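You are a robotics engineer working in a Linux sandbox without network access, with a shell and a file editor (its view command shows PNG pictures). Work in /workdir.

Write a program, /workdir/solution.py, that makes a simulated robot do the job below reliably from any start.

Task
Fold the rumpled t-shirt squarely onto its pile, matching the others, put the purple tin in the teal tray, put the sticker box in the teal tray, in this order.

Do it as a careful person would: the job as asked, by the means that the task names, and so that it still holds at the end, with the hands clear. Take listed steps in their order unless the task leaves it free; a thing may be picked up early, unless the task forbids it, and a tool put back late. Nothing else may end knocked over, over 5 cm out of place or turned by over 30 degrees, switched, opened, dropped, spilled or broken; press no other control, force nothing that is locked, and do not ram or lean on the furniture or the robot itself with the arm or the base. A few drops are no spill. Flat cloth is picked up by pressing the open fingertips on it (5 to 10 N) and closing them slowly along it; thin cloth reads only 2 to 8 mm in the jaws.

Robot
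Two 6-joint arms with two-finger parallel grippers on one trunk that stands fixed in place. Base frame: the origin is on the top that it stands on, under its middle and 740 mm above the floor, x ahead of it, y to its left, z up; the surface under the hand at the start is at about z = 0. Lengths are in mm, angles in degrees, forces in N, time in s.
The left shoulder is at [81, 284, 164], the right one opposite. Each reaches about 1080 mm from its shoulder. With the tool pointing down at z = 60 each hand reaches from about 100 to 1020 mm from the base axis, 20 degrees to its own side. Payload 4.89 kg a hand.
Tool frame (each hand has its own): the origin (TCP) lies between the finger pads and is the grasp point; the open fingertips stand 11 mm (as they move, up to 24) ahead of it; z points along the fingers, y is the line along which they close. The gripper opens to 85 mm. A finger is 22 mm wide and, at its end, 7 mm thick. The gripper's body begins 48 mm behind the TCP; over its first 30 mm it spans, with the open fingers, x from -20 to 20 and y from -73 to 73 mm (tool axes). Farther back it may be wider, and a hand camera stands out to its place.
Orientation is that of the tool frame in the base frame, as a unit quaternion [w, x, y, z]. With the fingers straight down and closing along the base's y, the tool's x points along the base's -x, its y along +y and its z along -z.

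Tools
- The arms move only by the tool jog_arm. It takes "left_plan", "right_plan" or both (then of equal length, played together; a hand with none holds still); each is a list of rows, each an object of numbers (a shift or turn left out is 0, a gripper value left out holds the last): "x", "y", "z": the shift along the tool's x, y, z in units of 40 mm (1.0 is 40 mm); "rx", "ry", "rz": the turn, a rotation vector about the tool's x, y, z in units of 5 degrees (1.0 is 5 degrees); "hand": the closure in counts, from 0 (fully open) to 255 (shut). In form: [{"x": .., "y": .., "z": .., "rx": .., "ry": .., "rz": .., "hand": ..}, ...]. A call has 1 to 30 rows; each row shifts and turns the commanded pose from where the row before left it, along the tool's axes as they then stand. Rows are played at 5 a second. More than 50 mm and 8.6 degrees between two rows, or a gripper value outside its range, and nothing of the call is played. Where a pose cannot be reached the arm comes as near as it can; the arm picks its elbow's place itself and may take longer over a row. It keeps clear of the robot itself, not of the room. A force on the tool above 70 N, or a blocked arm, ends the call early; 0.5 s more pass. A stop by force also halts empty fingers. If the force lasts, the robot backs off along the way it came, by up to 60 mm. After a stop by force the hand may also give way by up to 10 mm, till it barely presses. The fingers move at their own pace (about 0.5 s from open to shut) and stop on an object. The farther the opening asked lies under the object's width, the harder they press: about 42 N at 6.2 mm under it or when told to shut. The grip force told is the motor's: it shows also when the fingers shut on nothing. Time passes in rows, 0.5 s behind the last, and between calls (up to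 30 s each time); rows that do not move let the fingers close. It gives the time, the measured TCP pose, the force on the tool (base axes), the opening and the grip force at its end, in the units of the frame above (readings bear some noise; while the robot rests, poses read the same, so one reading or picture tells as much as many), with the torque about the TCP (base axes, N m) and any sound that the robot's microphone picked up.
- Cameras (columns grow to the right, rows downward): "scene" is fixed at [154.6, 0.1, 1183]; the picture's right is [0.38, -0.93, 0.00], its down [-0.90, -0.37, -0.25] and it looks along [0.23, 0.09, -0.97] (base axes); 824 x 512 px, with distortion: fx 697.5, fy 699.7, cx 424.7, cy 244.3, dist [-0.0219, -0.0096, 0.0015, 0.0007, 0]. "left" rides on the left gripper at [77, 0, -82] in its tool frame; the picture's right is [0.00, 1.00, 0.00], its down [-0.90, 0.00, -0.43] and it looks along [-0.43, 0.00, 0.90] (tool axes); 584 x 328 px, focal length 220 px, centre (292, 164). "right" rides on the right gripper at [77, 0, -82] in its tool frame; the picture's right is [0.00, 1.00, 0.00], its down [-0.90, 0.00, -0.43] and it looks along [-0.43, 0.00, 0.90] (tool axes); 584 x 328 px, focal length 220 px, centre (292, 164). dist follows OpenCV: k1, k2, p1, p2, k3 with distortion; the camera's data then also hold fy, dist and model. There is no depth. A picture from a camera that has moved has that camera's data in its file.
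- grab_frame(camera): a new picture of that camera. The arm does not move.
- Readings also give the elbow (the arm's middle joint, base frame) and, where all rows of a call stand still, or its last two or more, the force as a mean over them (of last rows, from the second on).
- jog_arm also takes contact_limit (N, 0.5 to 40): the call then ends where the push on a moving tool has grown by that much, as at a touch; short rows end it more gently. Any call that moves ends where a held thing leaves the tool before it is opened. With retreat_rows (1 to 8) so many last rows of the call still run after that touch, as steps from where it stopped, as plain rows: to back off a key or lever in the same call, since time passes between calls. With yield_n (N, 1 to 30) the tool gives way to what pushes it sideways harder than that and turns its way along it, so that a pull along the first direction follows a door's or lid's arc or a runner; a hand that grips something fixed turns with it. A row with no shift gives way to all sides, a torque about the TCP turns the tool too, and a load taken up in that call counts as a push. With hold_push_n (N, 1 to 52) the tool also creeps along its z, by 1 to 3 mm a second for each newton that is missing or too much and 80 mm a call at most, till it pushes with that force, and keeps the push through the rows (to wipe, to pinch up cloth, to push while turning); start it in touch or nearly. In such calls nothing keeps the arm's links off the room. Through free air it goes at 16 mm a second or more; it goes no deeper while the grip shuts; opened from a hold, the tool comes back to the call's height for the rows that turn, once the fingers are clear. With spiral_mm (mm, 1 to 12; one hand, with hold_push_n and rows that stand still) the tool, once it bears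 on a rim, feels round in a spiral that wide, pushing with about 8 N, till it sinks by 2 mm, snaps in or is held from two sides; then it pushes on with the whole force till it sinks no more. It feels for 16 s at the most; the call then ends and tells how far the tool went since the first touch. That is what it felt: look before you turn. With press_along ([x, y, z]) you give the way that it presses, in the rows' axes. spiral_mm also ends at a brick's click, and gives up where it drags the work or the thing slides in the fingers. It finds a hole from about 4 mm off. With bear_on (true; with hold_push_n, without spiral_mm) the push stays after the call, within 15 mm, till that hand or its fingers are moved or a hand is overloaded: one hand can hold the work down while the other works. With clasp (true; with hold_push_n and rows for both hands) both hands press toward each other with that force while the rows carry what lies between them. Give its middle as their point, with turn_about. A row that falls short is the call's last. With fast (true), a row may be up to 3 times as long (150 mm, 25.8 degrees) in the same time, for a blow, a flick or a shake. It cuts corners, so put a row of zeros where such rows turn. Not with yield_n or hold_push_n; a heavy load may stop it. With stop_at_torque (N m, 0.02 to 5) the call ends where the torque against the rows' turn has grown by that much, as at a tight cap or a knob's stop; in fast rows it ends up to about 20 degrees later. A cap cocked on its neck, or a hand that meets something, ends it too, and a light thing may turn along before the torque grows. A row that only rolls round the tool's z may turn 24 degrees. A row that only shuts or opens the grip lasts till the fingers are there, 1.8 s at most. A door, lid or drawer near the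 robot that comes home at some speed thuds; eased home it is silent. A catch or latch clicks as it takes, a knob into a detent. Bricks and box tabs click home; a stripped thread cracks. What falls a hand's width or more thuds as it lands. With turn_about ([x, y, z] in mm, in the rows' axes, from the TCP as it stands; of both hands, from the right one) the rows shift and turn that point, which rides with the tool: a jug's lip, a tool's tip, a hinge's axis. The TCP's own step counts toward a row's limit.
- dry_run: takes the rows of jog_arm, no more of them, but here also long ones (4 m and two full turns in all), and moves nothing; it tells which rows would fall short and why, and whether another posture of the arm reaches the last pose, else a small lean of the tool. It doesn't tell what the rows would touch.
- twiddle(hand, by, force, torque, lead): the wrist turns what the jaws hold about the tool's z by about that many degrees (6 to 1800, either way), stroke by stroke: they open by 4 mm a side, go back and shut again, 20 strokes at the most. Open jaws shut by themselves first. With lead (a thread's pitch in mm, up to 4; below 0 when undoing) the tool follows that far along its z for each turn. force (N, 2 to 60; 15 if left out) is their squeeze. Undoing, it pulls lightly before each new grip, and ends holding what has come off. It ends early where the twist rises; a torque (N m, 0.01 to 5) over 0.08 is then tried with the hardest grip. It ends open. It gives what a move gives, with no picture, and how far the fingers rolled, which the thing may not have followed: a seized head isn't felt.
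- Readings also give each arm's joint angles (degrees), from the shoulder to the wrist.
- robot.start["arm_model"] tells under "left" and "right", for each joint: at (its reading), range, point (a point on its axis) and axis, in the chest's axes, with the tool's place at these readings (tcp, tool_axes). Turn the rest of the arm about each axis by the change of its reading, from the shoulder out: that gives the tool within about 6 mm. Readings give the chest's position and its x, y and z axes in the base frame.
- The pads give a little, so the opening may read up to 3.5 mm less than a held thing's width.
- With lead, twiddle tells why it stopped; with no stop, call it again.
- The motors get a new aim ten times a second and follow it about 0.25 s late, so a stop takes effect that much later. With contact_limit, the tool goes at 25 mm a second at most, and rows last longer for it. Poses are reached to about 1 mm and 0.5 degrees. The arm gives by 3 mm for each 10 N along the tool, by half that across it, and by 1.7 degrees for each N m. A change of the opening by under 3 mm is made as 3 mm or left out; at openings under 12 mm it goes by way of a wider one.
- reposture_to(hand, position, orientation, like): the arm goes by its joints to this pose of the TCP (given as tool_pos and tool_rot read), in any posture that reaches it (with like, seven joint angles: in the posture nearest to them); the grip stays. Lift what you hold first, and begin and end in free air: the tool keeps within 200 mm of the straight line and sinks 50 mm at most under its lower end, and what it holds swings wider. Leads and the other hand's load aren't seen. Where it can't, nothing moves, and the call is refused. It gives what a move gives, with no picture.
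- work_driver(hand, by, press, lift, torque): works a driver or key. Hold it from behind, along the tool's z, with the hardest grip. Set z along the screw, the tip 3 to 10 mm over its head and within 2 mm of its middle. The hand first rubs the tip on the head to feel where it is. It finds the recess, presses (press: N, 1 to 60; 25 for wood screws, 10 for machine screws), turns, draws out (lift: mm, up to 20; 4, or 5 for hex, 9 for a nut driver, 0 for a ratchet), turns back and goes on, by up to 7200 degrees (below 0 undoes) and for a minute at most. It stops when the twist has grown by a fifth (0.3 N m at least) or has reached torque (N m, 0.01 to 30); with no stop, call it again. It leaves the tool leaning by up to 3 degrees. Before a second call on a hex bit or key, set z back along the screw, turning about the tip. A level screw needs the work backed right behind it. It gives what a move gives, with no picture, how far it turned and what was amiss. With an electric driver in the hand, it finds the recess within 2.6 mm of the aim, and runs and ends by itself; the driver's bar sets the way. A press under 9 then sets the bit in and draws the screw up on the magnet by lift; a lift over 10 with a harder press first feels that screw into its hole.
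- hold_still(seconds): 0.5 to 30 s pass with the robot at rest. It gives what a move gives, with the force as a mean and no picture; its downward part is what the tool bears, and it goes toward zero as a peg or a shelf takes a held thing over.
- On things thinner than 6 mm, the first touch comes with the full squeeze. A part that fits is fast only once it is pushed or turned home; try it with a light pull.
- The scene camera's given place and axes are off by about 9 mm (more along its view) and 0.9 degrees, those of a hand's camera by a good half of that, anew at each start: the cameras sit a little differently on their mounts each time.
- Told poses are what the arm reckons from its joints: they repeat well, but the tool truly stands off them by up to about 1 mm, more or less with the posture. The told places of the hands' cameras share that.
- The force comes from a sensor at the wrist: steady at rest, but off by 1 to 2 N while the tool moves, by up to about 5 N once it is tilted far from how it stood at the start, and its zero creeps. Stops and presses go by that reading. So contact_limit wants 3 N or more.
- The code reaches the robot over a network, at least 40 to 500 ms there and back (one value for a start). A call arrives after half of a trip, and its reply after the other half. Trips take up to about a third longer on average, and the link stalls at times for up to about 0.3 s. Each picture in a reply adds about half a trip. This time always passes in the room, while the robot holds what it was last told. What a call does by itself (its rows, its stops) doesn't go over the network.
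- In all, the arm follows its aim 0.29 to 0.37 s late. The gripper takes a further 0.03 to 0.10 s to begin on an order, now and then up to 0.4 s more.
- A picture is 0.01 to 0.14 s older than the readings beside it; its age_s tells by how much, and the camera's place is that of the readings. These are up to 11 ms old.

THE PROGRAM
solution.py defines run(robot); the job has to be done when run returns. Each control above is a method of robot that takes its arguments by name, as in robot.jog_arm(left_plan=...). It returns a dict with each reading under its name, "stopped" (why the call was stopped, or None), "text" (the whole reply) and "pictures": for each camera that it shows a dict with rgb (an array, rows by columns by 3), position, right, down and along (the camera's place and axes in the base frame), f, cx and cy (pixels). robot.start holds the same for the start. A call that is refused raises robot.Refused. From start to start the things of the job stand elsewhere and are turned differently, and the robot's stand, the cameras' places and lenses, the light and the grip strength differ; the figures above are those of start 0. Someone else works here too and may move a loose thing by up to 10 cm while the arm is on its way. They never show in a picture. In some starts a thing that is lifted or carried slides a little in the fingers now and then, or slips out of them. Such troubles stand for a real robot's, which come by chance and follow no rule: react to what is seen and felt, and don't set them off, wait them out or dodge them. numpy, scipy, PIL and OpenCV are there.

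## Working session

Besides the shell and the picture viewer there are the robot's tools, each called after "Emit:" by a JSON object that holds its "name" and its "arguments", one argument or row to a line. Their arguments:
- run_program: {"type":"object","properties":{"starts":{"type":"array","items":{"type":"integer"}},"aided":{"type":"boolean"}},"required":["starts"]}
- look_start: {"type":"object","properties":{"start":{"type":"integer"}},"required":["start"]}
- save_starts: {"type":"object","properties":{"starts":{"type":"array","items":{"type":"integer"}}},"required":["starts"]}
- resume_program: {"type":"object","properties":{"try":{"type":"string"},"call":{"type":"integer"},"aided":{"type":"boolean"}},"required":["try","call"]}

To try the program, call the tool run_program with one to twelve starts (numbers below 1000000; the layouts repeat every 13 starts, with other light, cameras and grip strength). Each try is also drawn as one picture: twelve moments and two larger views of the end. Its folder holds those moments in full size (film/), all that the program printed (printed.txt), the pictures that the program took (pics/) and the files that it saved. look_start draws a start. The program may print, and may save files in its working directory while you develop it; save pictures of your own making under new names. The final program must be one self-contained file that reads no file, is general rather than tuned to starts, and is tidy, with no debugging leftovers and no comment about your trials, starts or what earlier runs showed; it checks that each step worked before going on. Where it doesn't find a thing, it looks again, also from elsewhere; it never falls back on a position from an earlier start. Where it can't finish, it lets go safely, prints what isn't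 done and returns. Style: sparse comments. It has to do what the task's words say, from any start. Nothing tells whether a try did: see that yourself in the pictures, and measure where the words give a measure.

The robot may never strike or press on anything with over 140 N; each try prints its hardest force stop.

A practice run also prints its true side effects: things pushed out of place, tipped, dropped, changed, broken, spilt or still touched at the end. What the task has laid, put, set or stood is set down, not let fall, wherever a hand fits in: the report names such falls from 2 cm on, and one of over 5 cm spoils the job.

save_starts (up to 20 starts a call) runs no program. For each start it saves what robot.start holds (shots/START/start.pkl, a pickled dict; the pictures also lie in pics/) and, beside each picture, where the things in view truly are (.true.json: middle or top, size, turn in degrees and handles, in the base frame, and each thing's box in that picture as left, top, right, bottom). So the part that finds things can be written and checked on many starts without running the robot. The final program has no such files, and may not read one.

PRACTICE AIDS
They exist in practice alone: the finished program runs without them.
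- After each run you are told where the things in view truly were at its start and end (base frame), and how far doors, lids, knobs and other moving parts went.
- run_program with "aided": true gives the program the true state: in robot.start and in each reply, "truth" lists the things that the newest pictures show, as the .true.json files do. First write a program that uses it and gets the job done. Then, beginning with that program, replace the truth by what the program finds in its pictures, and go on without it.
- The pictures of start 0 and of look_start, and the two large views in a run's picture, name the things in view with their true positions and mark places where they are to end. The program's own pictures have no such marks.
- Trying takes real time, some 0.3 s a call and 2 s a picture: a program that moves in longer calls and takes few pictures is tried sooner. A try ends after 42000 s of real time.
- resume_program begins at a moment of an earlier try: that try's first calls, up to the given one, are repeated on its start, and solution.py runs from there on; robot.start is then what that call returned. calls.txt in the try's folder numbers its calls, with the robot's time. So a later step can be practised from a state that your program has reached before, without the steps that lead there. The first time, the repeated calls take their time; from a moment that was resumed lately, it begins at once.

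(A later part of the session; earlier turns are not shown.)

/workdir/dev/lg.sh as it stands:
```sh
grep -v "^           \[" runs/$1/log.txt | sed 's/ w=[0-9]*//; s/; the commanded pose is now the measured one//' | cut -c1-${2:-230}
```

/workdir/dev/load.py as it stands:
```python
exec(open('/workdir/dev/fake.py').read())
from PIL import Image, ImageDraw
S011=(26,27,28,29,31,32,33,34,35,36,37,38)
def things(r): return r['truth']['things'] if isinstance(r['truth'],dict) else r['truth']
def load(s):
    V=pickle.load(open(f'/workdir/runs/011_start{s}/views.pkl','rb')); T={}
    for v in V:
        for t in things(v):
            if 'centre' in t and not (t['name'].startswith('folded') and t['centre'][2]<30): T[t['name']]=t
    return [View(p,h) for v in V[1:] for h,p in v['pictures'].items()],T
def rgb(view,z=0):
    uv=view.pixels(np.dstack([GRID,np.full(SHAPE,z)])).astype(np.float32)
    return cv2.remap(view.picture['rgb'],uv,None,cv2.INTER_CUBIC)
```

Emit:
{"name": "run_program", "arguments": {
  "starts": [78,79,80,81,82,83,84,85,86,87,88,89],
  "aided": true
}}

```text
start 78: the program ran to its end; ended at 430 s after 243 calls; force stops 0; side effects: none; picture: runs/020_start78/film.png
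truly, at the start (base frame, mm): orange t-shirt middle [518.0, 59.0, 32.0], its own corners (two of the hem, then the upper outer ends) [[439.0, 55.0, 1.0], [511.0, 64.0, 1.0], [567.0, -39.0, 1.0], [463.0, 136.0, 1.0]], the middle of its top edge [602.0, 37.0, 5.0], 20% lying open; purple tin middle [596.0, -245.0, 9.0], turned 76.0 degrees; tee tray top [482.0, -266.0, 4.0], turned 88.0 degrees; sticker box middle [592.0, -350.0, 10.0], turned 119.0 degrees; teal tray middle [482.0, -266.0, 11.0], turned 88.0 degrees; folded orange t-shirt middle [259.0, -294.0, 43.0], turned 96.0 degrees; folded orange t-shirt middle [257.0, -289.0, 22.0], turned 93.0 degrees
truly, at the end (base frame, mm): orange t-shirt middle [446.0, 24.0, 5.0], its own corners (two of the hem, then the upper outer ends) [[228.0, 180.0, 5.0], [220.0, -140.0, 8.0], [584.0, -151.0, 19.0], [555.0, 225.0, 4.0]], the middle of its top edge [643.0, 18.0, 3.0], 93% lying open; purple tin middle [596.0, -245.0, 9.0], turned 76.0 degrees; tee tray top [482.0, -266.0, 4.0], turned 88.0 degrees; sticker box middle [592.0, -350.0, 10.0], turned 119.0 degrees; folded orange t-shirt middle [259.0, -294.0, 43.0], turned 96.0 degrees; folded orange t-shirt middle [257.0, -289.0, 22.0], turned 93.0 degrees; shirt board middle [260.0, -289.0, 6.0], turned 95.0 degrees; teal tray middle [482.0, -266.0, 11.0], turned 88.0 degrees; shirt basket middle [378.0, 538.0, 45.0], turned 180.0 degrees
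Not done: fold the t-shirt onto its pile; put the purple tin in the teal tray; put the sticker box in the teal tray (the shirt would not lie flat).

start 79: the program ran to its end; ended at 555 s after 353 calls; force stops 0; side effects: none; picture: runs/020_start79/film.png
truly, at the start (base frame, mm): orange t-shirt middle [512.0, 41.0, 32.0], its own corners (two of the hem, then the upper outer ends) [[591.0, 45.0, 1.0], [519.0, 36.0, 1.0], [463.0, 139.0, 1.0], [567.0, -36.0, 1.0]], the middle of its top edge [428.0, 63.0, 5.0], 20% lying open; purple tin middle [583.0, -261.0, 9.0], turned 79.0 degrees; tee tray top [482.0, -303.0, 4.0], turned 90.0 degrees; sticker box middle [574.0, -354.0, 10.0], turned 89.0 degrees; teal tray middle [482.0, -303.0, 11.0], turned 90.0 degrees; folded orange t-shirt middle [264.0, -269.0, 43.0], turned 81.0 degrees
truly, at the end (base frame, mm): orange t-shirt middle [278.0, -278.0, 67.0], its own corners (two of the hem, then the upper outer ends) [[180.0, -334.0, 57.0], [218.0, -234.0, 62.0], [221.0, -301.0, 73.0], [215.0, -248.0, 60.0]], the middle of its top edge [153.0, -251.0, 55.0], 31% lying open; purple tin middle [481.0, -259.0, 13.0], turned 81.0 degrees; tee tray top [483.0, -303.0, 4.0], turned 90.0 degrees; sticker box middle [574.0, -354.0, 10.0], turned 89.0 degrees; teal tray middle [483.0, -303.0, 11.0], turned 90.0 degrees; folded orange t-shirt middle [264.0, -269.0, 43.0], turned 81.0 degrees; folded orange t-shirt middle [267.0, -256.0, 22.0], turned 78.0 degrees; shirt board middle [266.0, -264.0, 6.0], turned 79.0 degrees
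Not done: put the sticker box in the teal tray (the sticker box would not go in the tray).

start 80: the program ran to its end; ended at 359 s after 245 calls; force stops 3, the hardest at 90 N; side effects: none; picture: runs/020_start80/film.png
truly, at the start (base frame, mm): orange t-shirt middle [518.0, 109.0, 32.0], its own corners (two of the hem, then the upper outer ends) [[439.0, 105.0, 1.0], [511.0, 114.0, 1.0], [567.0, 11.0, 1.0], [463.0, 186.0, 1.0]], the middle of its top edge [602.0, 87.0, 5.0], 20% lying open; purple tin middle [590.0, -181.0, 9.0], turned 72.0 degrees; tee tray top [480.0, -260.0, 4.0], turned 90.0 degrees; sticker box middle [581.0, -296.0, 10.0], turned 102.0 degrees; shirt basket middle [356.0, 553.0, 45.0], turned -169.0 degrees; teal tray middle [480.0, -260.0, 11.0], turned 90.0 degrees; folded orange t-shirt middle [270.0, -281.0, 43.0], turned 96.0 degrees; folded orange t-shirt middle [268.0, -276.0, 22.0], turned 93.0 degrees; shirt board middle [271.0, -276.0, 6.0], turned 95.0 degrees
truly, at the end (base frame, mm): orange t-shirt middle [416.0, 407.0, 53.0], its own corners (two of the hem, then the upper outer ends) [[464.0, 362.0, 2.0], [366.0, 328.0, 2.0], [369.0, 492.0, 124.0], [424.0, 480.0, 5.0]], the middle of its top edge [416.0, 482.0, 43.0], 22% lying open; purple tin middle [590.0, -181.0, 9.0], turned 72.0 degrees; tee tray top [480.0, -260.0, 4.0], turned 90.0 degrees; sticker box middle [581.0, -296.0, 10.0], turned 102.0 degrees; folded orange t-shirt middle [270.0, -281.0, 43.0], turned 96.0 degrees; folded orange t-shirt middle [268.0, -276.0, 22.0], turned 93.0 degrees; shirt board middle [271.0, -276.0, 6.0], turned 95.0 degrees; teal tray middle [480.0, -260.0, 11.0], turned 90.0 degrees
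Not done: fold the t-shirt onto its pile; put the purple tin in the teal tray; put the sticker box in the teal tray (stopped in row 1 (right hand): the held thing left the tool; the commanded pose is now the measured one).

start 81: the program ran to its end; ended at 362 s after 239 calls; force stops 0; side effects: none; picture: runs/020_start81/film.png
truly, at the start (base frame, mm): orange t-shirt middle [512.0, 41.0, 32.0], its own corners (two of the hem, then the upper outer ends) [[591.0, 45.0, 1.0], [519.0, 36.0, 1.0], [463.0, 139.0, 1.0], [567.0, -36.0, 1.0]], the middle of its top edge [428.0, 63.0, 5.0], 20% lying open; purple tin middle [598.0, -255.0, 9.0], turned 102.0 degrees; tee tray top [483.0, -280.0, 4.0], turned 89.0 degrees; sticker box middle [587.0, -357.0, 10.0], turned 95.0 degrees; teal tray middle [483.0, -280.0, 11.0], turned 89.0 degrees; folded orange t-shirt middle [264.0, -226.0, 43.0], turned 86.0 degrees; folded orange t-shirt middle [266.0, -214.0, 22.0], turned 84.0 degrees; shirt board middle [265.0, -221.0, 6.0], turned 85.0 degrees; shirt basket middle [329.0, 488.0, 45.0], turned -179.0 degrees
truly, at the end (base frame, mm): orange t-shirt middle [281.0, -228.0, 67.0], its own corners (two of the hem, then the upper outer ends) [[215.0, -275.0, 73.0], [215.0, -180.0, 67.0], [268.0, -182.0, 70.0], [233.0, -278.0, 63.0]], the middle of its top edge [155.0, -218.0, 55.0], 28% lying open; purple tin middle [483.0, -236.0, 13.0], turned 102.0 degrees; tee tray top [483.0, -280.0, 4.0], turned 89.0 degrees; sticker box middle [481.0, -316.0, 14.0], turned 90.0 degrees; teal tray middle [483.0, -280.0, 11.0], turned 89.0 degrees; folded orange t-shirt middle [264.0, -226.0, 43.0], turned 86.0 degrees; folded orange t-shirt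 middle [266.0, -214.0, 22.0], turned 84.0 degrees; shirt board middle [265.0, -221.0, 6.0], turned 85.0 degrees

start 82: the program ran to its end; ended at 414 s after 228 calls; force stops 0; side effects: none; picture: runs/020_start82/film.png
truly, at the start (base frame, mm): orange t-shirt middle [518.0, 59.0, 32.0], its own corners (two of the hem, then the upper outer ends) [[439.0, 55.0, 1.0], [511.0, 64.0, 1.0], [567.0, -39.0, 1.0], [463.0, 136.0, 1.0]], the middle of its top edge [602.0, 37.0, 5.0], 20% lying open; purple tin middle [606.0, -232.0, 9.0], turned 83.0 degrees; tee tray top [480.0, -310.0, 4.0], turned 90.0 degrees; sticker box middle [573.0, -350.0, 10.0], turned 90.0 degrees; teal tray middle [480.0, -310.0, 11.0], turned 90.0 degrees; shirt basket middle [386.0, 534.0, 45.0], turned -179.0 degrees; folded orange t-shirt middle [267.0, -251.0, 43.0], turned 96.0 degrees; folded orange t-shirt middle [265.0, -246.0, 22.0], turned 93.0 degrees; shirt board middle [268.0, -245.0, 6.0], turned 95.0 degrees
truly, at the end (base frame, mm): orange t-shirt middle [450.0, 32.0, 5.0], its own corners (two of the hem, then the upper outer ends) [[223.0, -128.0, 13.0], [224.0, 181.0, 5.0], [549.0, 185.0, 1.0], [533.0, -125.0, 1.0]], the middle of its top edge [643.0, 40.0, 2.0], 90% lying open; purple tin middle [606.0, -232.0, 9.0], turned 83.0 degrees; tee tray top [480.0, -310.0, 4.0], turned 90.0 degrees; sticker box middle [573.0, -350.0, 10.0], turned 90.0 degrees; folded orange t-shirt middle [267.0, -251.0, 43.0], turned 96.0 degrees; folded orange t-shirt middle [265.0, -246.0, 22.0], turned 93.0 degrees; shirt board middle [268.0, -245.0, 6.0], turned 95.0 degrees; teal tray middle [480.0, -310.0, 11.0], turned 90.0 degrees; shirt basket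 middle [386.0, 534.0, 45.0], turned -179.0 degrees
Not done: fold the t-shirt onto its pile; put the purple tin in the teal tray; put the sticker box in the teal tray (the shirt would not lie flat).

start 83: the program ran to its end; ended at 402 s after 239 calls; force stops 0; side effects: none; picture: runs/020_start83/film.png
truly, at the start (base frame, mm): orange t-shirt middle [518.0, 59.0, 32.0], its own corners (two of the hem, then the upper outer ends) [[439.0, 55.0, 1.0], [511.0, 64.0, 1.0], [567.0, -39.0, 1.0], [463.0, 136.0, 1.0]], the middle of its top edge [602.0, 37.0, 5.0], 20% lying open; purple tin middle [610.0, -241.0, 9.0], turned 86.0 degrees; tee tray top [474.0, -305.0, 4.0], turned 90.0 degrees; sticker box middle [587.0, -339.0, 10.0], turned 89.0 degrees; teal tray middle [474.0, -305.0, 11.0], turned 90.0 degrees; shirt basket middle [327.0, 500.0, 45.0], turned -168.0 degrees; folded orange t-shirt middle [260.0, -241.0, 43.0], turned 86.0 degrees; folded orange t-shirt middle [262.0, -229.0, 22.0], turned 83.0 degrees; shirt board middle [261.0, -236.0, 6.0], turned 85.0 degrees
truly, at the end (base frame, mm): orange t-shirt middle [273.0, -241.0, 68.0], its own corners (two of the hem, then the upper outer ends) [[188.0, -288.0, 58.0], [216.0, -193.0, 65.0], [252.0, -226.0, 58.0], [245.0, -303.0, 63.0]], the middle of its top edge [148.0, -224.0, 54.0], 29% lying open; purple tin middle [473.0, -260.0, 13.0], turned 86.0 degrees; tee tray top [474.0, -305.0, 4.0], turned 90.0 degrees; sticker box middle [474.0, -342.0, 14.0], turned 89.0 degrees; teal tray middle [474.0, -305.0, 11.0], turned 90.0 degrees; folded orange t-shirt middle [260.0, -241.0, 43.0], turned 86.0 degrees; folded orange t-shirt middle [262.0, -229.0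, 22.0], turned 83.0 degrees; shirt board middle [261.0, -236.0, 6.0], turned 85.0 degrees

start 84: the program ran to its end; ended at 546 s after 265 calls; force stops 0; side effects: none; picture: runs/020_start84/film.png
truly, at the start (base frame, mm): orange t-shirt middle [518.0, -141.0, 32.0], its own corners (two of the hem, then the upper outer ends) [[439.0, -145.0, 1.0], [511.0, -136.0, 1.0], [567.0, -239.0, 1.0], [463.0, -64.0, 1.0]], the middle of its top edge [602.0, -163.0, 5.0], 20% lying open; purple tin middle [580.0, -444.0, 9.0], turned 102.0 degrees; tee tray top [480.0, -510.0, 4.0], turned 90.0 degrees; sticker box middle [604.0, -543.0, 10.0], turned 78.0 degrees; teal tray middle [480.0, -510.0, 11.0], turned 90.0 degrees; folded orange t-shirt middle [282.0, -557.0, 43.0], turned 92.0 degrees; folded orange t-shirt middle [282.0, -550.0, 22.0], turned 90.0 degrees; shirt board middle [283.0, -552.0, 6.0], turned 91.0 degrees; shirt basket middle [333.0, 297.0, 45.0], turned 169.0 degrees
truly, at the end (base frame, mm): orange t-shirt middle [296.0, -558.0, 67.0], its own corners (two of the hem, then the upper outer ends) [[237.0, -622.0, 70.0], [225.0, -521.0, 65.0], [231.0, -555.0, 59.0], [248.0, -586.0, 60.0]], the middle of its top edge [168.0, -569.0, 55.0], 32% lying open; purple tin middle [580.0, -444.0, 9.0], turned 102.0 degrees; tee tray top [480.0, -510.0, 4.0], turned 90.0 degrees; sticker box middle [604.0, -543.0, 10.0], turned 78.0 degrees; teal tray middle [480.0, -510.0, 11.0], turned 90.0 degrees; folded orange t-shirt middle [284.0, -558.0, 43.0], turned 92.0 degrees; folded orange t-shirt middle [284.0, -549.0, 22.0], turned 89.0 degrees; shirt board middle [283.0, -552.0, 6.0], turned 91.0 degrees; shirt basket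 middle [333.0, 297.0, 45.0], turned 169.0 degrees
Not done: fold the t-shirt onto its pile; put the purple tin in the teal tray; put the sticker box in the teal tray (the shirt would not lie flat).

start 85: the program ran to its end; ended at 406 s after 213 calls; force stops 1, the hardest at 97 N; side effects: none; picture: runs/020_start85/film.png
truly, at the start (base frame, mm): orange t-shirt middle [512.0, -159.0, 32.0], its own corners (two of the hem, then the upper outer ends) [[591.0, -154.0, 1.0], [519.0, -163.0, 1.0], [463.0, -61.0, 1.0], [567.0, -236.0, 1.0]], the middle of its top edge [428.0, -137.0, 5.0], 20% lying open; purple tin middle [607.0, -438.0, 9.0], turned 81.0 degrees; tee tray top [476.0, -519.0, 4.0], turned 93.0 degrees; sticker box middle [576.0, -555.0, 10.0], turned 90.0 degrees; teal tray middle [476.0, -519.0, 11.0], turned 93.0 degrees; folded orange t-shirt middle [258.0, -566.0, 43.0], turned 84.0 degrees; folded orange t-shirt middle [260.0, -553.0, 22.0], turned 81.0 degrees; shirt board middle [260.0, -562.0, 6.0], turned 83.0 degrees
truly, at the end (base frame, mm): orange t-shirt middle [267.0, -566.0, 69.0], its own corners (two of the hem, then the upper outer ends) [[198.0, -638.0, 61.0], [214.0, -492.0, 58.0], [224.0, -499.0, 60.0], [199.0, -623.0, 55.0]], the middle of its top edge [142.0, -537.0, 51.0], 31% lying open; purple tin middle [607.0, -438.0, 9.0], turned 81.0 degrees; tee tray top [476.0, -519.0, 4.0], turned 93.0 degrees; sticker box middle [576.0, -555.0, 10.0], turned 90.0 degrees; folded orange t-shirt middle [258.0, -566.0, 43.0], turned 84.0 degrees; folded orange t-shirt middle [260.0, -553.0, 22.0], turned 81.0 degrees; shirt board middle [260.0, -562.0, 6.0], turned 83.0 degrees; teal tray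 middle [476.0, -519.0, 11.0], turned 93.0 degrees; shirt basket middle [379.0, 293.0, 45.0], turned 178.0 degrees
Not done: fold the t-shirt onto its pile; put the purple tin in the teal tray; put the sticker box in the teal tray (the shirt would not lie flat).

start 86: the program ran to its end; ended at 412 s after 228 calls; force stops 1, the hardest at 81 N; side effects: none; picture: runs/020_start86/film.png
truly, at the start (base frame, mm): orange t-shirt middle [512.0, 91.0, 32.0], its own corners (two of the hem, then the upper outer ends) [[591.0, 95.0, 1.0], [519.0, 86.0, 1.0], [463.0, 189.0, 1.0], [567.0, 14.0, 1.0]], the middle of its top edge [428.0, 113.0, 5.0], 20% lying open; purple tin middle [576.0, -217.0, 9.0], turned 86.0 degrees; tee tray top [480.0, -260.0, 4.0], turned 90.0 degrees; sticker box middle [574.0, -305.0, 10.0], turned 83.0 degrees; teal tray middle [480.0, -260.0, 11.0], turned 90.0 degrees; shirt basket middle [314.0, 567.0, 45.0], turned -172.0 degrees; folded orange t-shirt middle [275.0, -311.0, 43.0], turned 96.0 degrees; folded orange t-shirt middle [273.0, -307.0, 22.0], turned 94.0 degrees; shirt board middle [276.0, -306.0, 6.0], turned 95.0 degrees
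truly, at the end (base frame, mm): orange t-shirt middle [457.0, 43.0, 5.0], its own corners (two of the hem, then the upper outer ends) [[236.0, 199.0, 2.0], [227.0, -117.0, 12.0], [532.0, -111.0, 1.0], [547.0, 168.0, 1.0]], the middle of its top edge [655.0, 43.0, 2.0], 91% lying open; purple tin middle [576.0, -217.0, 9.0], turned 86.0 degrees; tee tray top [480.0, -260.0, 4.0], turned 90.0 degrees; sticker box middle [574.0, -305.0, 10.0], turned 83.0 degrees; folded orange t-shirt middle [275.0, -311.0, 43.0], turned 96.0 degrees; folded orange t-shirt middle [273.0, -307.0, 22.0], turned 94.0 degrees; shirt board middle [276.0, -306.0, 6.0], turned 95.0 degrees; teal tray middle [480.0, -260.0, 11.0], turned 90.0 degrees; shirt basket middle [314.0, 567.0, 45.0], turned -172.0 degrees
Not done: fold the t-shirt onto its pile; put the purple tin in the teal tray; put the sticker box in the teal tray (the shirt would not lie flat).

start 87: the program ran to its end; ended at 450 s after 236 calls; force stops 0; side effects: none; picture: runs/020_start87/film.png
truly, at the start (base frame, mm): orange t-shirt middle [518.0, 109.0, 32.0], its own corners (two of the hem, then the upper outer ends) [[439.0, 105.0, 1.0], [511.0, 114.0, 1.0], [567.0, 11.0, 1.0], [463.0, 186.0, 1.0]], the middle of its top edge [602.0, 87.0, 5.0], 20% lying open; purple tin middle [602.0, -181.0, 9.0], turned 94.0 degrees; tee tray top [478.0, -168.0, 4.0], turned 88.0 degrees; sticker box middle [597.0, -303.0, 10.0], turned 96.0 degrees; teal tray middle [478.0, -168.0, 11.0], turned 88.0 degrees; shirt basket middle [377.0, 538.0, 45.0], turned 177.0 degrees; folded orange t-shirt middle [247.0, -180.0, 43.0], turned 73.0 degrees; folded orange t-shirt middle [252.0, -174.0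, 22.0], turned 70.0 degrees; shirt board middle [250.0, -176.0, 6.0], turned 71.0 degrees
truly, at the end (base frame, mm): orange t-shirt middle [413.0, 136.0, 9.0], its own corners (two of the hem, then the upper outer ends) [[602.0, 17.0, 21.0], [595.0, 144.0, 5.0], [403.0, 280.0, 1.0], [272.0, 60.0, 12.0]], the middle of its top edge [241.0, 202.0, 4.0], 65% lying open; purple tin middle [602.0, -181.0, 9.0], turned 94.0 degrees; tee tray top [478.0, -168.0, 4.0], turned 88.0 degrees; sticker box middle [597.0, -303.0, 10.0], turned 96.0 degrees; folded orange t-shirt middle [243.0, -184.0, 43.0], turned 76.0 degrees; folded orange t-shirt middle [247.0, -175.0, 22.0], turned 73.0 degrees; shirt board middle [250.0, -176.0, 6.0], turned 71.0 degrees; teal tray middle [478.0, -168.0, 11.0], turned 88.0 degrees
Not done: fold the t-shirt onto its pile; put the purple tin in the teal tray; put the sticker box in the teal tray (the shirt would not lie flat).

start 88: the program ran to its end; ended at 444 s after 222 calls; force stops 0; side effects: none; picture: runs/020_start88/film.png
truly, at the start (base frame, mm): orange t-shirt middle [518.0, 59.0, 32.0], its own corners (two of the hem, then the upper outer ends) [[439.0, 55.0, 1.0], [511.0, 64.0, 1.0], [567.0, -39.0, 1.0], [463.0, 136.0, 1.0]], the middle of its top edge [602.0, 37.0, 5.0], 20% lying open; purple tin middle [585.0, -228.0, 9.0], turned 91.0 degrees; tee tray top [473.0, -309.0, 4.0], turned 88.0 degrees; sticker box middle [597.0, -340.0, 10.0], turned 106.0 degrees; teal tray middle [473.0, -309.0, 11.0], turned 88.0 degrees; shirt basket middle [349.0, 489.0, 45.0], turned -164.0 degrees
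truly, at the end (base frame, mm): orange t-shirt middle [442.0, -30.0, 6.0], its own corners (two of the hem, then the upper outer ends) [[306.0, 179.0, 11.0], [610.0, 148.0, 5.0], [666.0, -105.0, 2.0], [190.0, -127.0, 6.0]], the middle of its top edge [423.0, -26.0, 2.0], 71% lying open; purple tin middle [593.0, -230.0, 9.0], turned 171.0 degrees; tee tray top [473.0, -309.0, 4.0], turned 88.0 degrees; sticker box middle [597.0, -340.0, 10.0], turned 106.0 degrees; folded orange t-shirt middle [266.0, -281.0, 43.0], turned 92.0 degrees; folded orange t-shirt middle [266.0, -273.0, 22.0], turned 90.0 degrees; shirt board middle [267.0, -276.0, 6.0], turned 91.0 degrees; teal tray middle [473.0, -309.0, 11.0], turned 88.0 degrees
Not done: fold the t-shirt onto its pile; put the purple tin in the teal tray; put the sticker box in the teal tray (the shirt would not lie flat).

start 89: the program ran to its end; ended at 404 s after 246 calls; force stops 0; side effects: none; picture: runs/020_start89/film.png
truly, at the start (base frame, mm): orange t-shirt middle [512.0, 91.0, 32.0], its own corners (two of the hem, then the upper outer ends) [[591.0, 95.0, 1.0], [519.0, 86.0, 1.0], [463.0, 189.0, 1.0], [567.0, 14.0, 1.0]], the middle of its top edge [428.0, 113.0, 5.0], 20% lying open; purple tin middle [575.0, -197.0, 9.0], turned 99.0 degrees; tee tray top [477.0, -271.0, 4.0], turned 93.0 degrees; sticker box middle [603.0, -309.0, 10.0], turned 101.0 degrees; teal tray middle [477.0, -271.0, 11.0], turned 93.0 degrees; folded orange t-shirt middle [259.0, -259.0, 43.0], turned 86.0 degrees; shirt basket middle [337.0, 545.0, 45.0], turned -175.0 degrees; folded orange t-shirt middle [260.0, -247.0, 22.0], turned 84.0 degrees; shirt board middle [260.0, -254.0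, 6.0], turned 85.0 degrees
truly, at the end (base frame, mm): orange t-shirt middle [275.0, -261.0, 67.0], its own corners (two of the hem, then the upper outer ends) [[201.0, -325.0, 58.0], [222.0, -207.0, 69.0], [250.0, -272.0, 71.0], [205.0, -283.0, 63.0]], the middle of its top edge [144.0, -260.0, 55.0], 31% lying open; purple tin middle [475.0, -228.0, 13.0], turned 143.0 degrees; tee tray top [477.0, -271.0, 4.0], turned 93.0 degrees; sticker box middle [481.0, -308.0, 14.0], turned 94.0 degrees; teal tray middle [477.0, -271.0, 11.0], turned 93.0 degrees; folded orange t-shirt middle [259.0, -259.0, 43.0], turned 86.0 degrees; folded orange t-shirt middle [261.0, -247.0, 22.0], turned 84.0 degrees; shirt board middle [260.0, -254.0, 6.0], turned 85.0 degrees
```

```bash
cd /workdir; for s in 78 79 80 81 82 83 84 85 86 87 88 89; do echo "== $s"; grep -E "STAGE|TROUBLE|RECT|spread|VETO|PILE|EXCESS|STRIP" runs/020_start$s/log.txt | sed 's/\.0\b//g; s/ hem None up None L None//; s/; the commanded.*//' | cut -c1-140; done
```

```text
== 78
STAGE 0 heap area 26744
STAGE 1 drawn area 16884
STAGE 2 hung area 39608
STAGE 3 laid area 110544 hem [[285, 154], [581, 210]] up False L 356
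STAGE 4 hemmed area 122892
STAGE 5 laid area 79300
STAGE 6 laid area 79800
STAGE 7 laid area 104748
STAGE 8 laid area 115656 hem [[273, 176], [582, 201]] up False L 356
STAGE 9 hemmed area 129476
STAGE 10 laid area 100436 hem [[314, 160], [617, 138]] up False L 323
== 79
STAGE 0 heap area 27544
STAGE 1 drawn area 34688
STAGE 2 hung area 51508
STAGE 3 laid area 112264 hem [[293, 221], [600, 218]] up True L 333
STAGE 4 hemmed area 141756 hem [[218, -102], [214, 204]] up False L 438
spread [216, 51] 1.2 L 438 W 307 neck 4 full 0.995 sleeves 210 creased 0 slack 0
EXCESS 1 5.5 sleeve 236 out 225 lean 45
EXCESS 1 2.5 sleeve 236 out 225 lean 45
RECT [430, -5] 1.2 448 309 0.768 [[-202, 145, -88], [-139, 147, -89], [-77, 152, -89], [-14, 153, -96], [49, 151, -141], [111, 146, -155], [
EXCESS -1 4.6 sleeve 214 out 205 lean 15
EXCESS -1 1.1 sleeve 214 out 205 lean 15
RECT [427, 57] 1.2 450 186 0.918 [[-203, 79, -88], [-140, 83, -91], [-77, 90, -90], [-14, 93, -92], [49, 91, -91], [112, 88, -93], [175, 87,
STRIP 1.8 187
RECT [531, 59] 1.8 227 189 0.901 [[-92, 93, -91], [-66, 94, -94], [-40, 91, -91], [-14, 91, -94], [12, 90, -94], [38, 89, -91], [64, 90, -88
PILE over [[far, left], [near, right]] [[3, 4], [12, 18]] bulge [4, 6] aside -5 logo 5132 [-3.44602532 -4.78479324] top 32
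TROUBLE the purple tin was missed
TROUBLE the fingers landed on the sticker box
TROUBLE the fingers landed on the sticker box
TROUBLE the fingers landed on the sticker box
TROUBLE the fingers landed on the sticker box
TROUBLE the fingers landed on the sticker box
TROUBLE the fingers landed on the sticker box
TROUBLE the fingers landed on the sticker box
== 80
STAGE 0 heap area 27688
STAGE 1 drawn area 31192
STAGE 2 hung area 50572
STAGE 3 laid area 81080
STAGE 4 laid area 44312
STAGE 5 laid area 132660 hem [[607, 180], [631, -108]] up True L 418
STAGE 6 hemmed area 128144 hem [[236, -103], [224, 196]] up False L 427
spread [230, 47] 4.3 L 427 W 300 neck 15 full 1 sleeves 156 creased 0.01 slack 0
STAGE 7 hemmed area None
TROUBLE stopped in row 8 (right hand): the force on the tool passed its limit at 90 N (the readings are from after the stop)
TROUBLE a hand fell short
STAGE 9 heap area None
TROUBLE stopped in row 8 (left hand): the force on the tool passed its limit at 90 N (the readings are from after the stop)
TROUBLE a hand fell short
STAGE 11 heap area None
TROUBLE stopped in row 8 (left hand): the force on the tool passed its limit at 90 N (the readings are from after the stop)
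STAGE 12 heap area None
TROUBLE stopped in row 1 (right hand): the held thing left the tool
== 81
STAGE 0 heap area 28068
STAGE 1 drawn area 31344
STAGE 2 hung area 52032
STAGE 3 laid area 110364 hem [[264, 217], [573, 235]] up False L 326
STAGE 4 hemmed area 138060 hem [[220, -61], [236, 242]] up False L 435
spread [228, 91] -2.8 L 435 W 303 neck 2 full 1 sleeves 187 creased 0 slack 0
EXCESS 1 0.8 sleeve 184 out 185 lean 45
RECT [437, 28] -2.8 449 278 0.835 [[-202, 132, -107], [-140, 137, -106], [-77, 138, -103], [-14, 138, -104], [49, 137, -139], [112, 136, -12
EXCESS -1 0.8 sleeve 179 out 185 lean 15
RECT [439, 76] -2.8 446 172 0.933 [[-201, 79, -83], [-139, 84, -86], [-76, 85, -84], [-14, 84, -84], [48, 83, -82], [111, 84, -83], [173, 81
STRIP -2.6 172
RECT [544, 73] -2.6 232 173 0.913 [[-94, 86, -86], [-67, 84, -85], [-41, 85, -84], [-14, 84, -86], [13, 84, -86], [39, 84, -85], [66, 81, -8
PILE over [[far, left], [near, right]] [[6, -3], [7, 11]] bulge [4, 9] aside -3 logo 5248 [-10.39345523  -2.7858386 ] top 34
== 82
STAGE 0 heap area 27256
STAGE 1 drawn area 29816
STAGE 2 hung area 44588
STAGE 3 laid area 61032
STAGE 4 laid area 58124
STAGE 5 laid area 128780 hem [[561, -95], [263, -94]] up False L 420
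STAGE 6 hemmed area 114408
STAGE 7 laid area 103880 hem [[260, 196], [569, 224]] up False L 314
STAGE 8 hemmed area 44124
STAGE 9 laid area 87480 hem [[246, 146], [553, 165]] up False L 282
== 83
STAGE 0 heap area 27508
STAGE 1 drawn area 33288
STAGE 2 hung area 47916
STAGE 3 laid area 105424 hem [[291, 232], [598, 211]] up False L 314
STAGE 4 hemmed area 133348 hem [[216, -77], [231, 233]] up False L 431
spread [224, 78] -1.9 L 431 W 311 neck 6 full 1 sleeves 172 creased 0.002 slack 0
EXCESS 1 1.4 sleeve 187 out 185 lean 45
RECT [434, 27] -1.9 443 267 0.86 [[-200, 128, -110], [-138, 130, -112], [-76, 132, -110], [-14, 132, -110], [48, 132, -132], [110, 130, -126
EXCESS -1 -0.2 sleeve 169 out 165 lean 15
RECT [434, 68] -1.9 442 179 0.914 [[-199, 81, -86], [-137, 84, -88], [-76, 85, -86], [-14, 87, -86], [48, 87, -82], [109, 88, -82], [171, 87
STRIP -0.5 174
RECT [538, 70] -0.5 230 174 0.913 [[-93, 87, -86], [-67, 87, -85], [-40, 85, -85], [-14, 83, -87], [12, 84, -87], [39, 86, -84], [65, 86, -8
PILE over [[far, left], [near, right]] [[3, 4], [4, -4]] bulge [5, 3] aside 8 logo 5404 [-15.59082938   8.17265233] top 40
== 84
STAGE 0 heap area 27644
STAGE 1 drawn area 33724
STAGE 2 hung area 52812
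VETO right hand would fall short: row 21 (row 21: the arm would meet the robot's body; short by 10 mm and 0 degrees; another posture of the 
VETO right hand would fall short: row 17, 18 (row 17: the arm would meet the robot's body; short by 11 mm and 0 degrees; another posture of 
STAGE 3 laid area 100904
VETO right hand would fall short: row 19, 20 (row 19: the arm would meet the robot's body; short by 6 mm and 0 degrees; another posture of t
TROUBLE stopped in row 22 (right hand): the held thing left the tool
STAGE 4 hung area 48688
VETO right hand would fall short: row 19, 20 (row 19: the arm would meet the robot's body; short by 9 mm and 0 degrees; another posture of t
STAGE 5 laid area 93504
VETO right hand would fall short: row 19 (row 19: the arm would meet the robot's body; short by 9 mm and 0 degrees; another posture of the a
STAGE 6 laid area 110700 hem [[553, -249], [252, -252]] up True L 316
STAGE 7 hemmed area 131524 hem [[223, -250], [244, 41]] up False L 424
spread [234, -104] -1.4 L 424 W 292 neck 20 full 0.99 sleeves 192 creased 0 slack 0
STAGE 8 hemmed area 131524 hem [[246, -270], [238, 24]] up False L 430
spread [242, -123] 4.1 L 430 W 295 neck 19 full 0.997 sleeves 179 creased 0 slack 0.5
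EXCESS 1 0.9 sleeve 187 out 185 lean 15
RECT [450, -159] 4.1 451 287 0.794 [[-204, 135, -96], [-140, 138, -98], [-77, 138, -98], [-14, 141, -100], [49, 141, -128], [112, 135, -142]
EXCESS -1 7 sleeve 186 out 185 lean 45
EXCESS -1 -0.9 sleeve 186 out 185 lean 45
RECT [443, -108] 4.1 451 184 0.887 [[-204, 80, -81], [-140, 83, -87], [-77, 85, -88], [-14, 89, -90], [49, 91, -88], [112, 88, -88], [176, 9
STRIP 4.9 184
RECT [546, -97] 4.9 231 186 0.883 [[-93, 92, -91], [-67, 93, -93], [-40, 89, -90], [-14, 87, -92], [12, 86, -91], [39, 88, -89], [65, 88, -8
PILE over [[far, left], [near, right]] [[3, 12], [13, 16]] bulge [6, 5] aside -9 logo 5308 [-4.61059119 -9.35642148] top 30
TROUBLE the shirt does not lie squarely on the pile
== 85
STAGE 0 heap area 27760
STAGE 1 drawn area 35352
STAGE 2 hung area 59000
STAGE 3 laid area 119444 hem [[588, -236], [279, -236]] up False L 348
STAGE 4 hemmed area 138288 hem [[229, -263], [231, 46]] up False L 432
spread [230, -109] -0.7 L 432 W 309 neck -2 full 1 sleeves 195 creased 0 slack 0
EXCESS 1 1.5 sleeve 185 out 185 lean 15
RECT [439, -164] -0.7 444 282 0.827 [[-200, 136, -102], [-138, 137, -99], [-76, 138, -97], [-14, 138, -100], [48, 139, -141], [110, 140, -12
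EXCESS -1 0.7 sleeve 181 out 185 lean 45
RECT [439, -113] -0.7 446 168 0.933 [[-201, 79, -81], [-139, 80, -80], [-76, 81, -81], [-14, 82, -81], [48, 82, -82], [111, 81, -81], [173, 
STRIP -0.7 168
RECT [541, -116] -0.7 234 172 0.913 [[-95, 84, -80], [-68, 84, -86], [-41, 85, -86], [-14, 85, -85], [13, 85, -85], [40, 86, -83], [67, 86, 
PILE over [[far, left], [near, right]] [[0, 15], [1, 17]] bulge [12, 11] aside 11 logo 4740 [-18.61813266  11.04184809] top 36
TROUBLE the shirt does not lie squarely on the pile
STAGE 0 folded area 5188 hem False up False L False
TROUBLE no cloth in the fingers
STAGE 1 folded area 5152 hem False up False L False
TROUBLE stopped in row 6 (right hand): the force on the tool passed its limit at 97 N (the readings are from after the stop)
== 86
STAGE 0 heap area 26652
STAGE 1 drawn area 30892
STAGE 2 hung area 51928
STAGE 3 laid area 113312 hem [[299, 195], [612, 179]] up True L 334
STAGE 4 hemmed area 144616 hem [[223, -76], [247, 226]] up False L 439
spread [235, 75] -4.2 L 439 W 303 neck 3 full 1 sleeves 235 creased 0.101 slack 0
EXCESS 1 7.4 sleeve 234 out 225 lean 45
EXCESS 1 1.7 sleeve 234 out 225 lean 45
RECT [443, -14] -4.2 449 326 0.744 [[-203, 157, -76], [-140, 161, -77], [-77, 160, -79], [-14, 161, -85], [49, 163, -139], [112, 160, -163],
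TROUBLE stopped in row 2 (left hand): the force on the tool passed its limit at 81 N (the readings are from after the stop)
STAGE 0 folded area 109468 hem False up False L False
STAGE 1 drawn area 36064
STAGE 2 hung area 47744
STAGE 3 laid area 98164
STAGE 4 laid area 103356 hem [[253, 193], [560, 180]] up False L 329
== 87
STAGE 0 heap area 28808
STAGE 1 drawn area 30700
STAGE 2 hung area 37856
STAGE 3 laid area 102572 hem [[595, 286], [635, -4]] up False L 394
STAGE 4 hemmed area 92692 hem [[291, 276], [575, 316]] up False L 298
STAGE 5 hemmed area 134512 hem [[232, -16], [227, 292]] up False L 434
spread [229, 138] 3.1 L 434 W 308 neck 17 full 1 sleeves 180 creased 0 slack 0
EXCESS 1 5 sleeve 164 out 165 lean 45
EXCESS 1 0.7 sleeve 164 out 165 lean 45
RECT [443, 98] 3.1 450 286 0.827 [[-203, 138, -102], [-140, 139, -108], [-77, 142, -111], [-14, 143, -116], [49, 141, -126], [112, 136, -143
TROUBLE no way to reach it
STAGE 0 folded area 106472 hem False up False L False
STAGE 1 drawn area 50364
STAGE 2 hung area 40788
STAGE 3 laid area 54436
VETO left hand would fall short: row 16, 17, 21 (row 16: the arm would meet the robot's body; short by 10 mm and 4 degrees; another posture 
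STAGE 4 laid area 86964
== 88
STAGE 0 heap area 27544
STAGE 1 drawn area 30900
STAGE 2 hung area 34500
STAGE 3 laid area 127304 hem [[240, -131], [269, 168]] up True L 424
STAGE 4 hemmed area 130224 hem [[571, -118], [255, -110]] up True L 419
STAGE 5 hemmed area 137216 hem [[235, -146], [235, 162]] up False L 429
spread [235, 8] 2.4 L 429 W 307 neck 18 full 0.998 sleeves 212 creased 0.014 slack 0
EXCESS 1 5.2 sleeve 209 out 205 lean 45
EXCESS 1 3.3 sleeve 209 out 205 lean 45
RECT [444, -52] 2.4 448 317 0.757 [[-202, 145, -85], [-139, 150, -86], [-77, 154, -90], [-14, 156, -90], [49, 159, -138], [111, 157, -158], 
TROUBLE no cloth in the fingers
STAGE 0 heap area 32156
STAGE 1 drawn area 42800
STAGE 2 hung area 61420
== 89
STAGE 0 heap area 26716
STAGE 1 drawn area 33840
STAGE 2 hung area 49916
STAGE 3 laid area 110524 hem [[299, 226], [610, 193]] up True L 326
STAGE 4 hemmed area 137316 hem [[229, -92], [230, 210]] up False L 434
spread [230, 59] 1 L 434 W 302 neck 9 full 0.997 sleeves 210 creased 0.021 slack 0
EXCESS 1 10.4 sleeve 171 out 165 lean 45
EXCESS 1 10.3 sleeve 171 out 165 lean 45
EXCESS 1 2.4 sleeve 171 out 165 lean 45
RECT [441, -10] 1 447 334 0.737 [[-202, 159, -78], [-139, 162, -83], [-77, 167, -84], [-14, 166, -83], [49, 167, -140], [111, 161, -167], [1
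EXCESS -1 5.8 sleeve 239 out 205 lean 15
EXCESS -1 -0.9 sleeve 239 out 205 lean 15
RECT [438, 68] 1 452 186 0.898 [[-204, 77, -89], [-141, 82, -90], [-77, 87, -91], [-14, 90, -92], [49, 93, -89], [113, 92, -89], [176, 83, -
STRIP 2 186
RECT [541, 70] 2 231 188 0.889 [[-94, 94, -90], [-67, 93, -93], [-41, 93, -92], [-14, 92, -93], [13, 91, -94], [39, 88, -93], [66, 81, -89]]
PILE over [[far, left], [near, right]] [[3, 7], [13, 13]] bulge [3, 4] aside -15 logo 5428 [ -3.66572095 -15.33204564] top 32
```

```bash
cd /workdir; python3 dev/ks.py 020 78,79,80,81,82,83 128; cp pics/v.png pics/w.png;  python3 dev/ks.py 020 84,85,86,87,88,89 128
```

```text
(no output)
```

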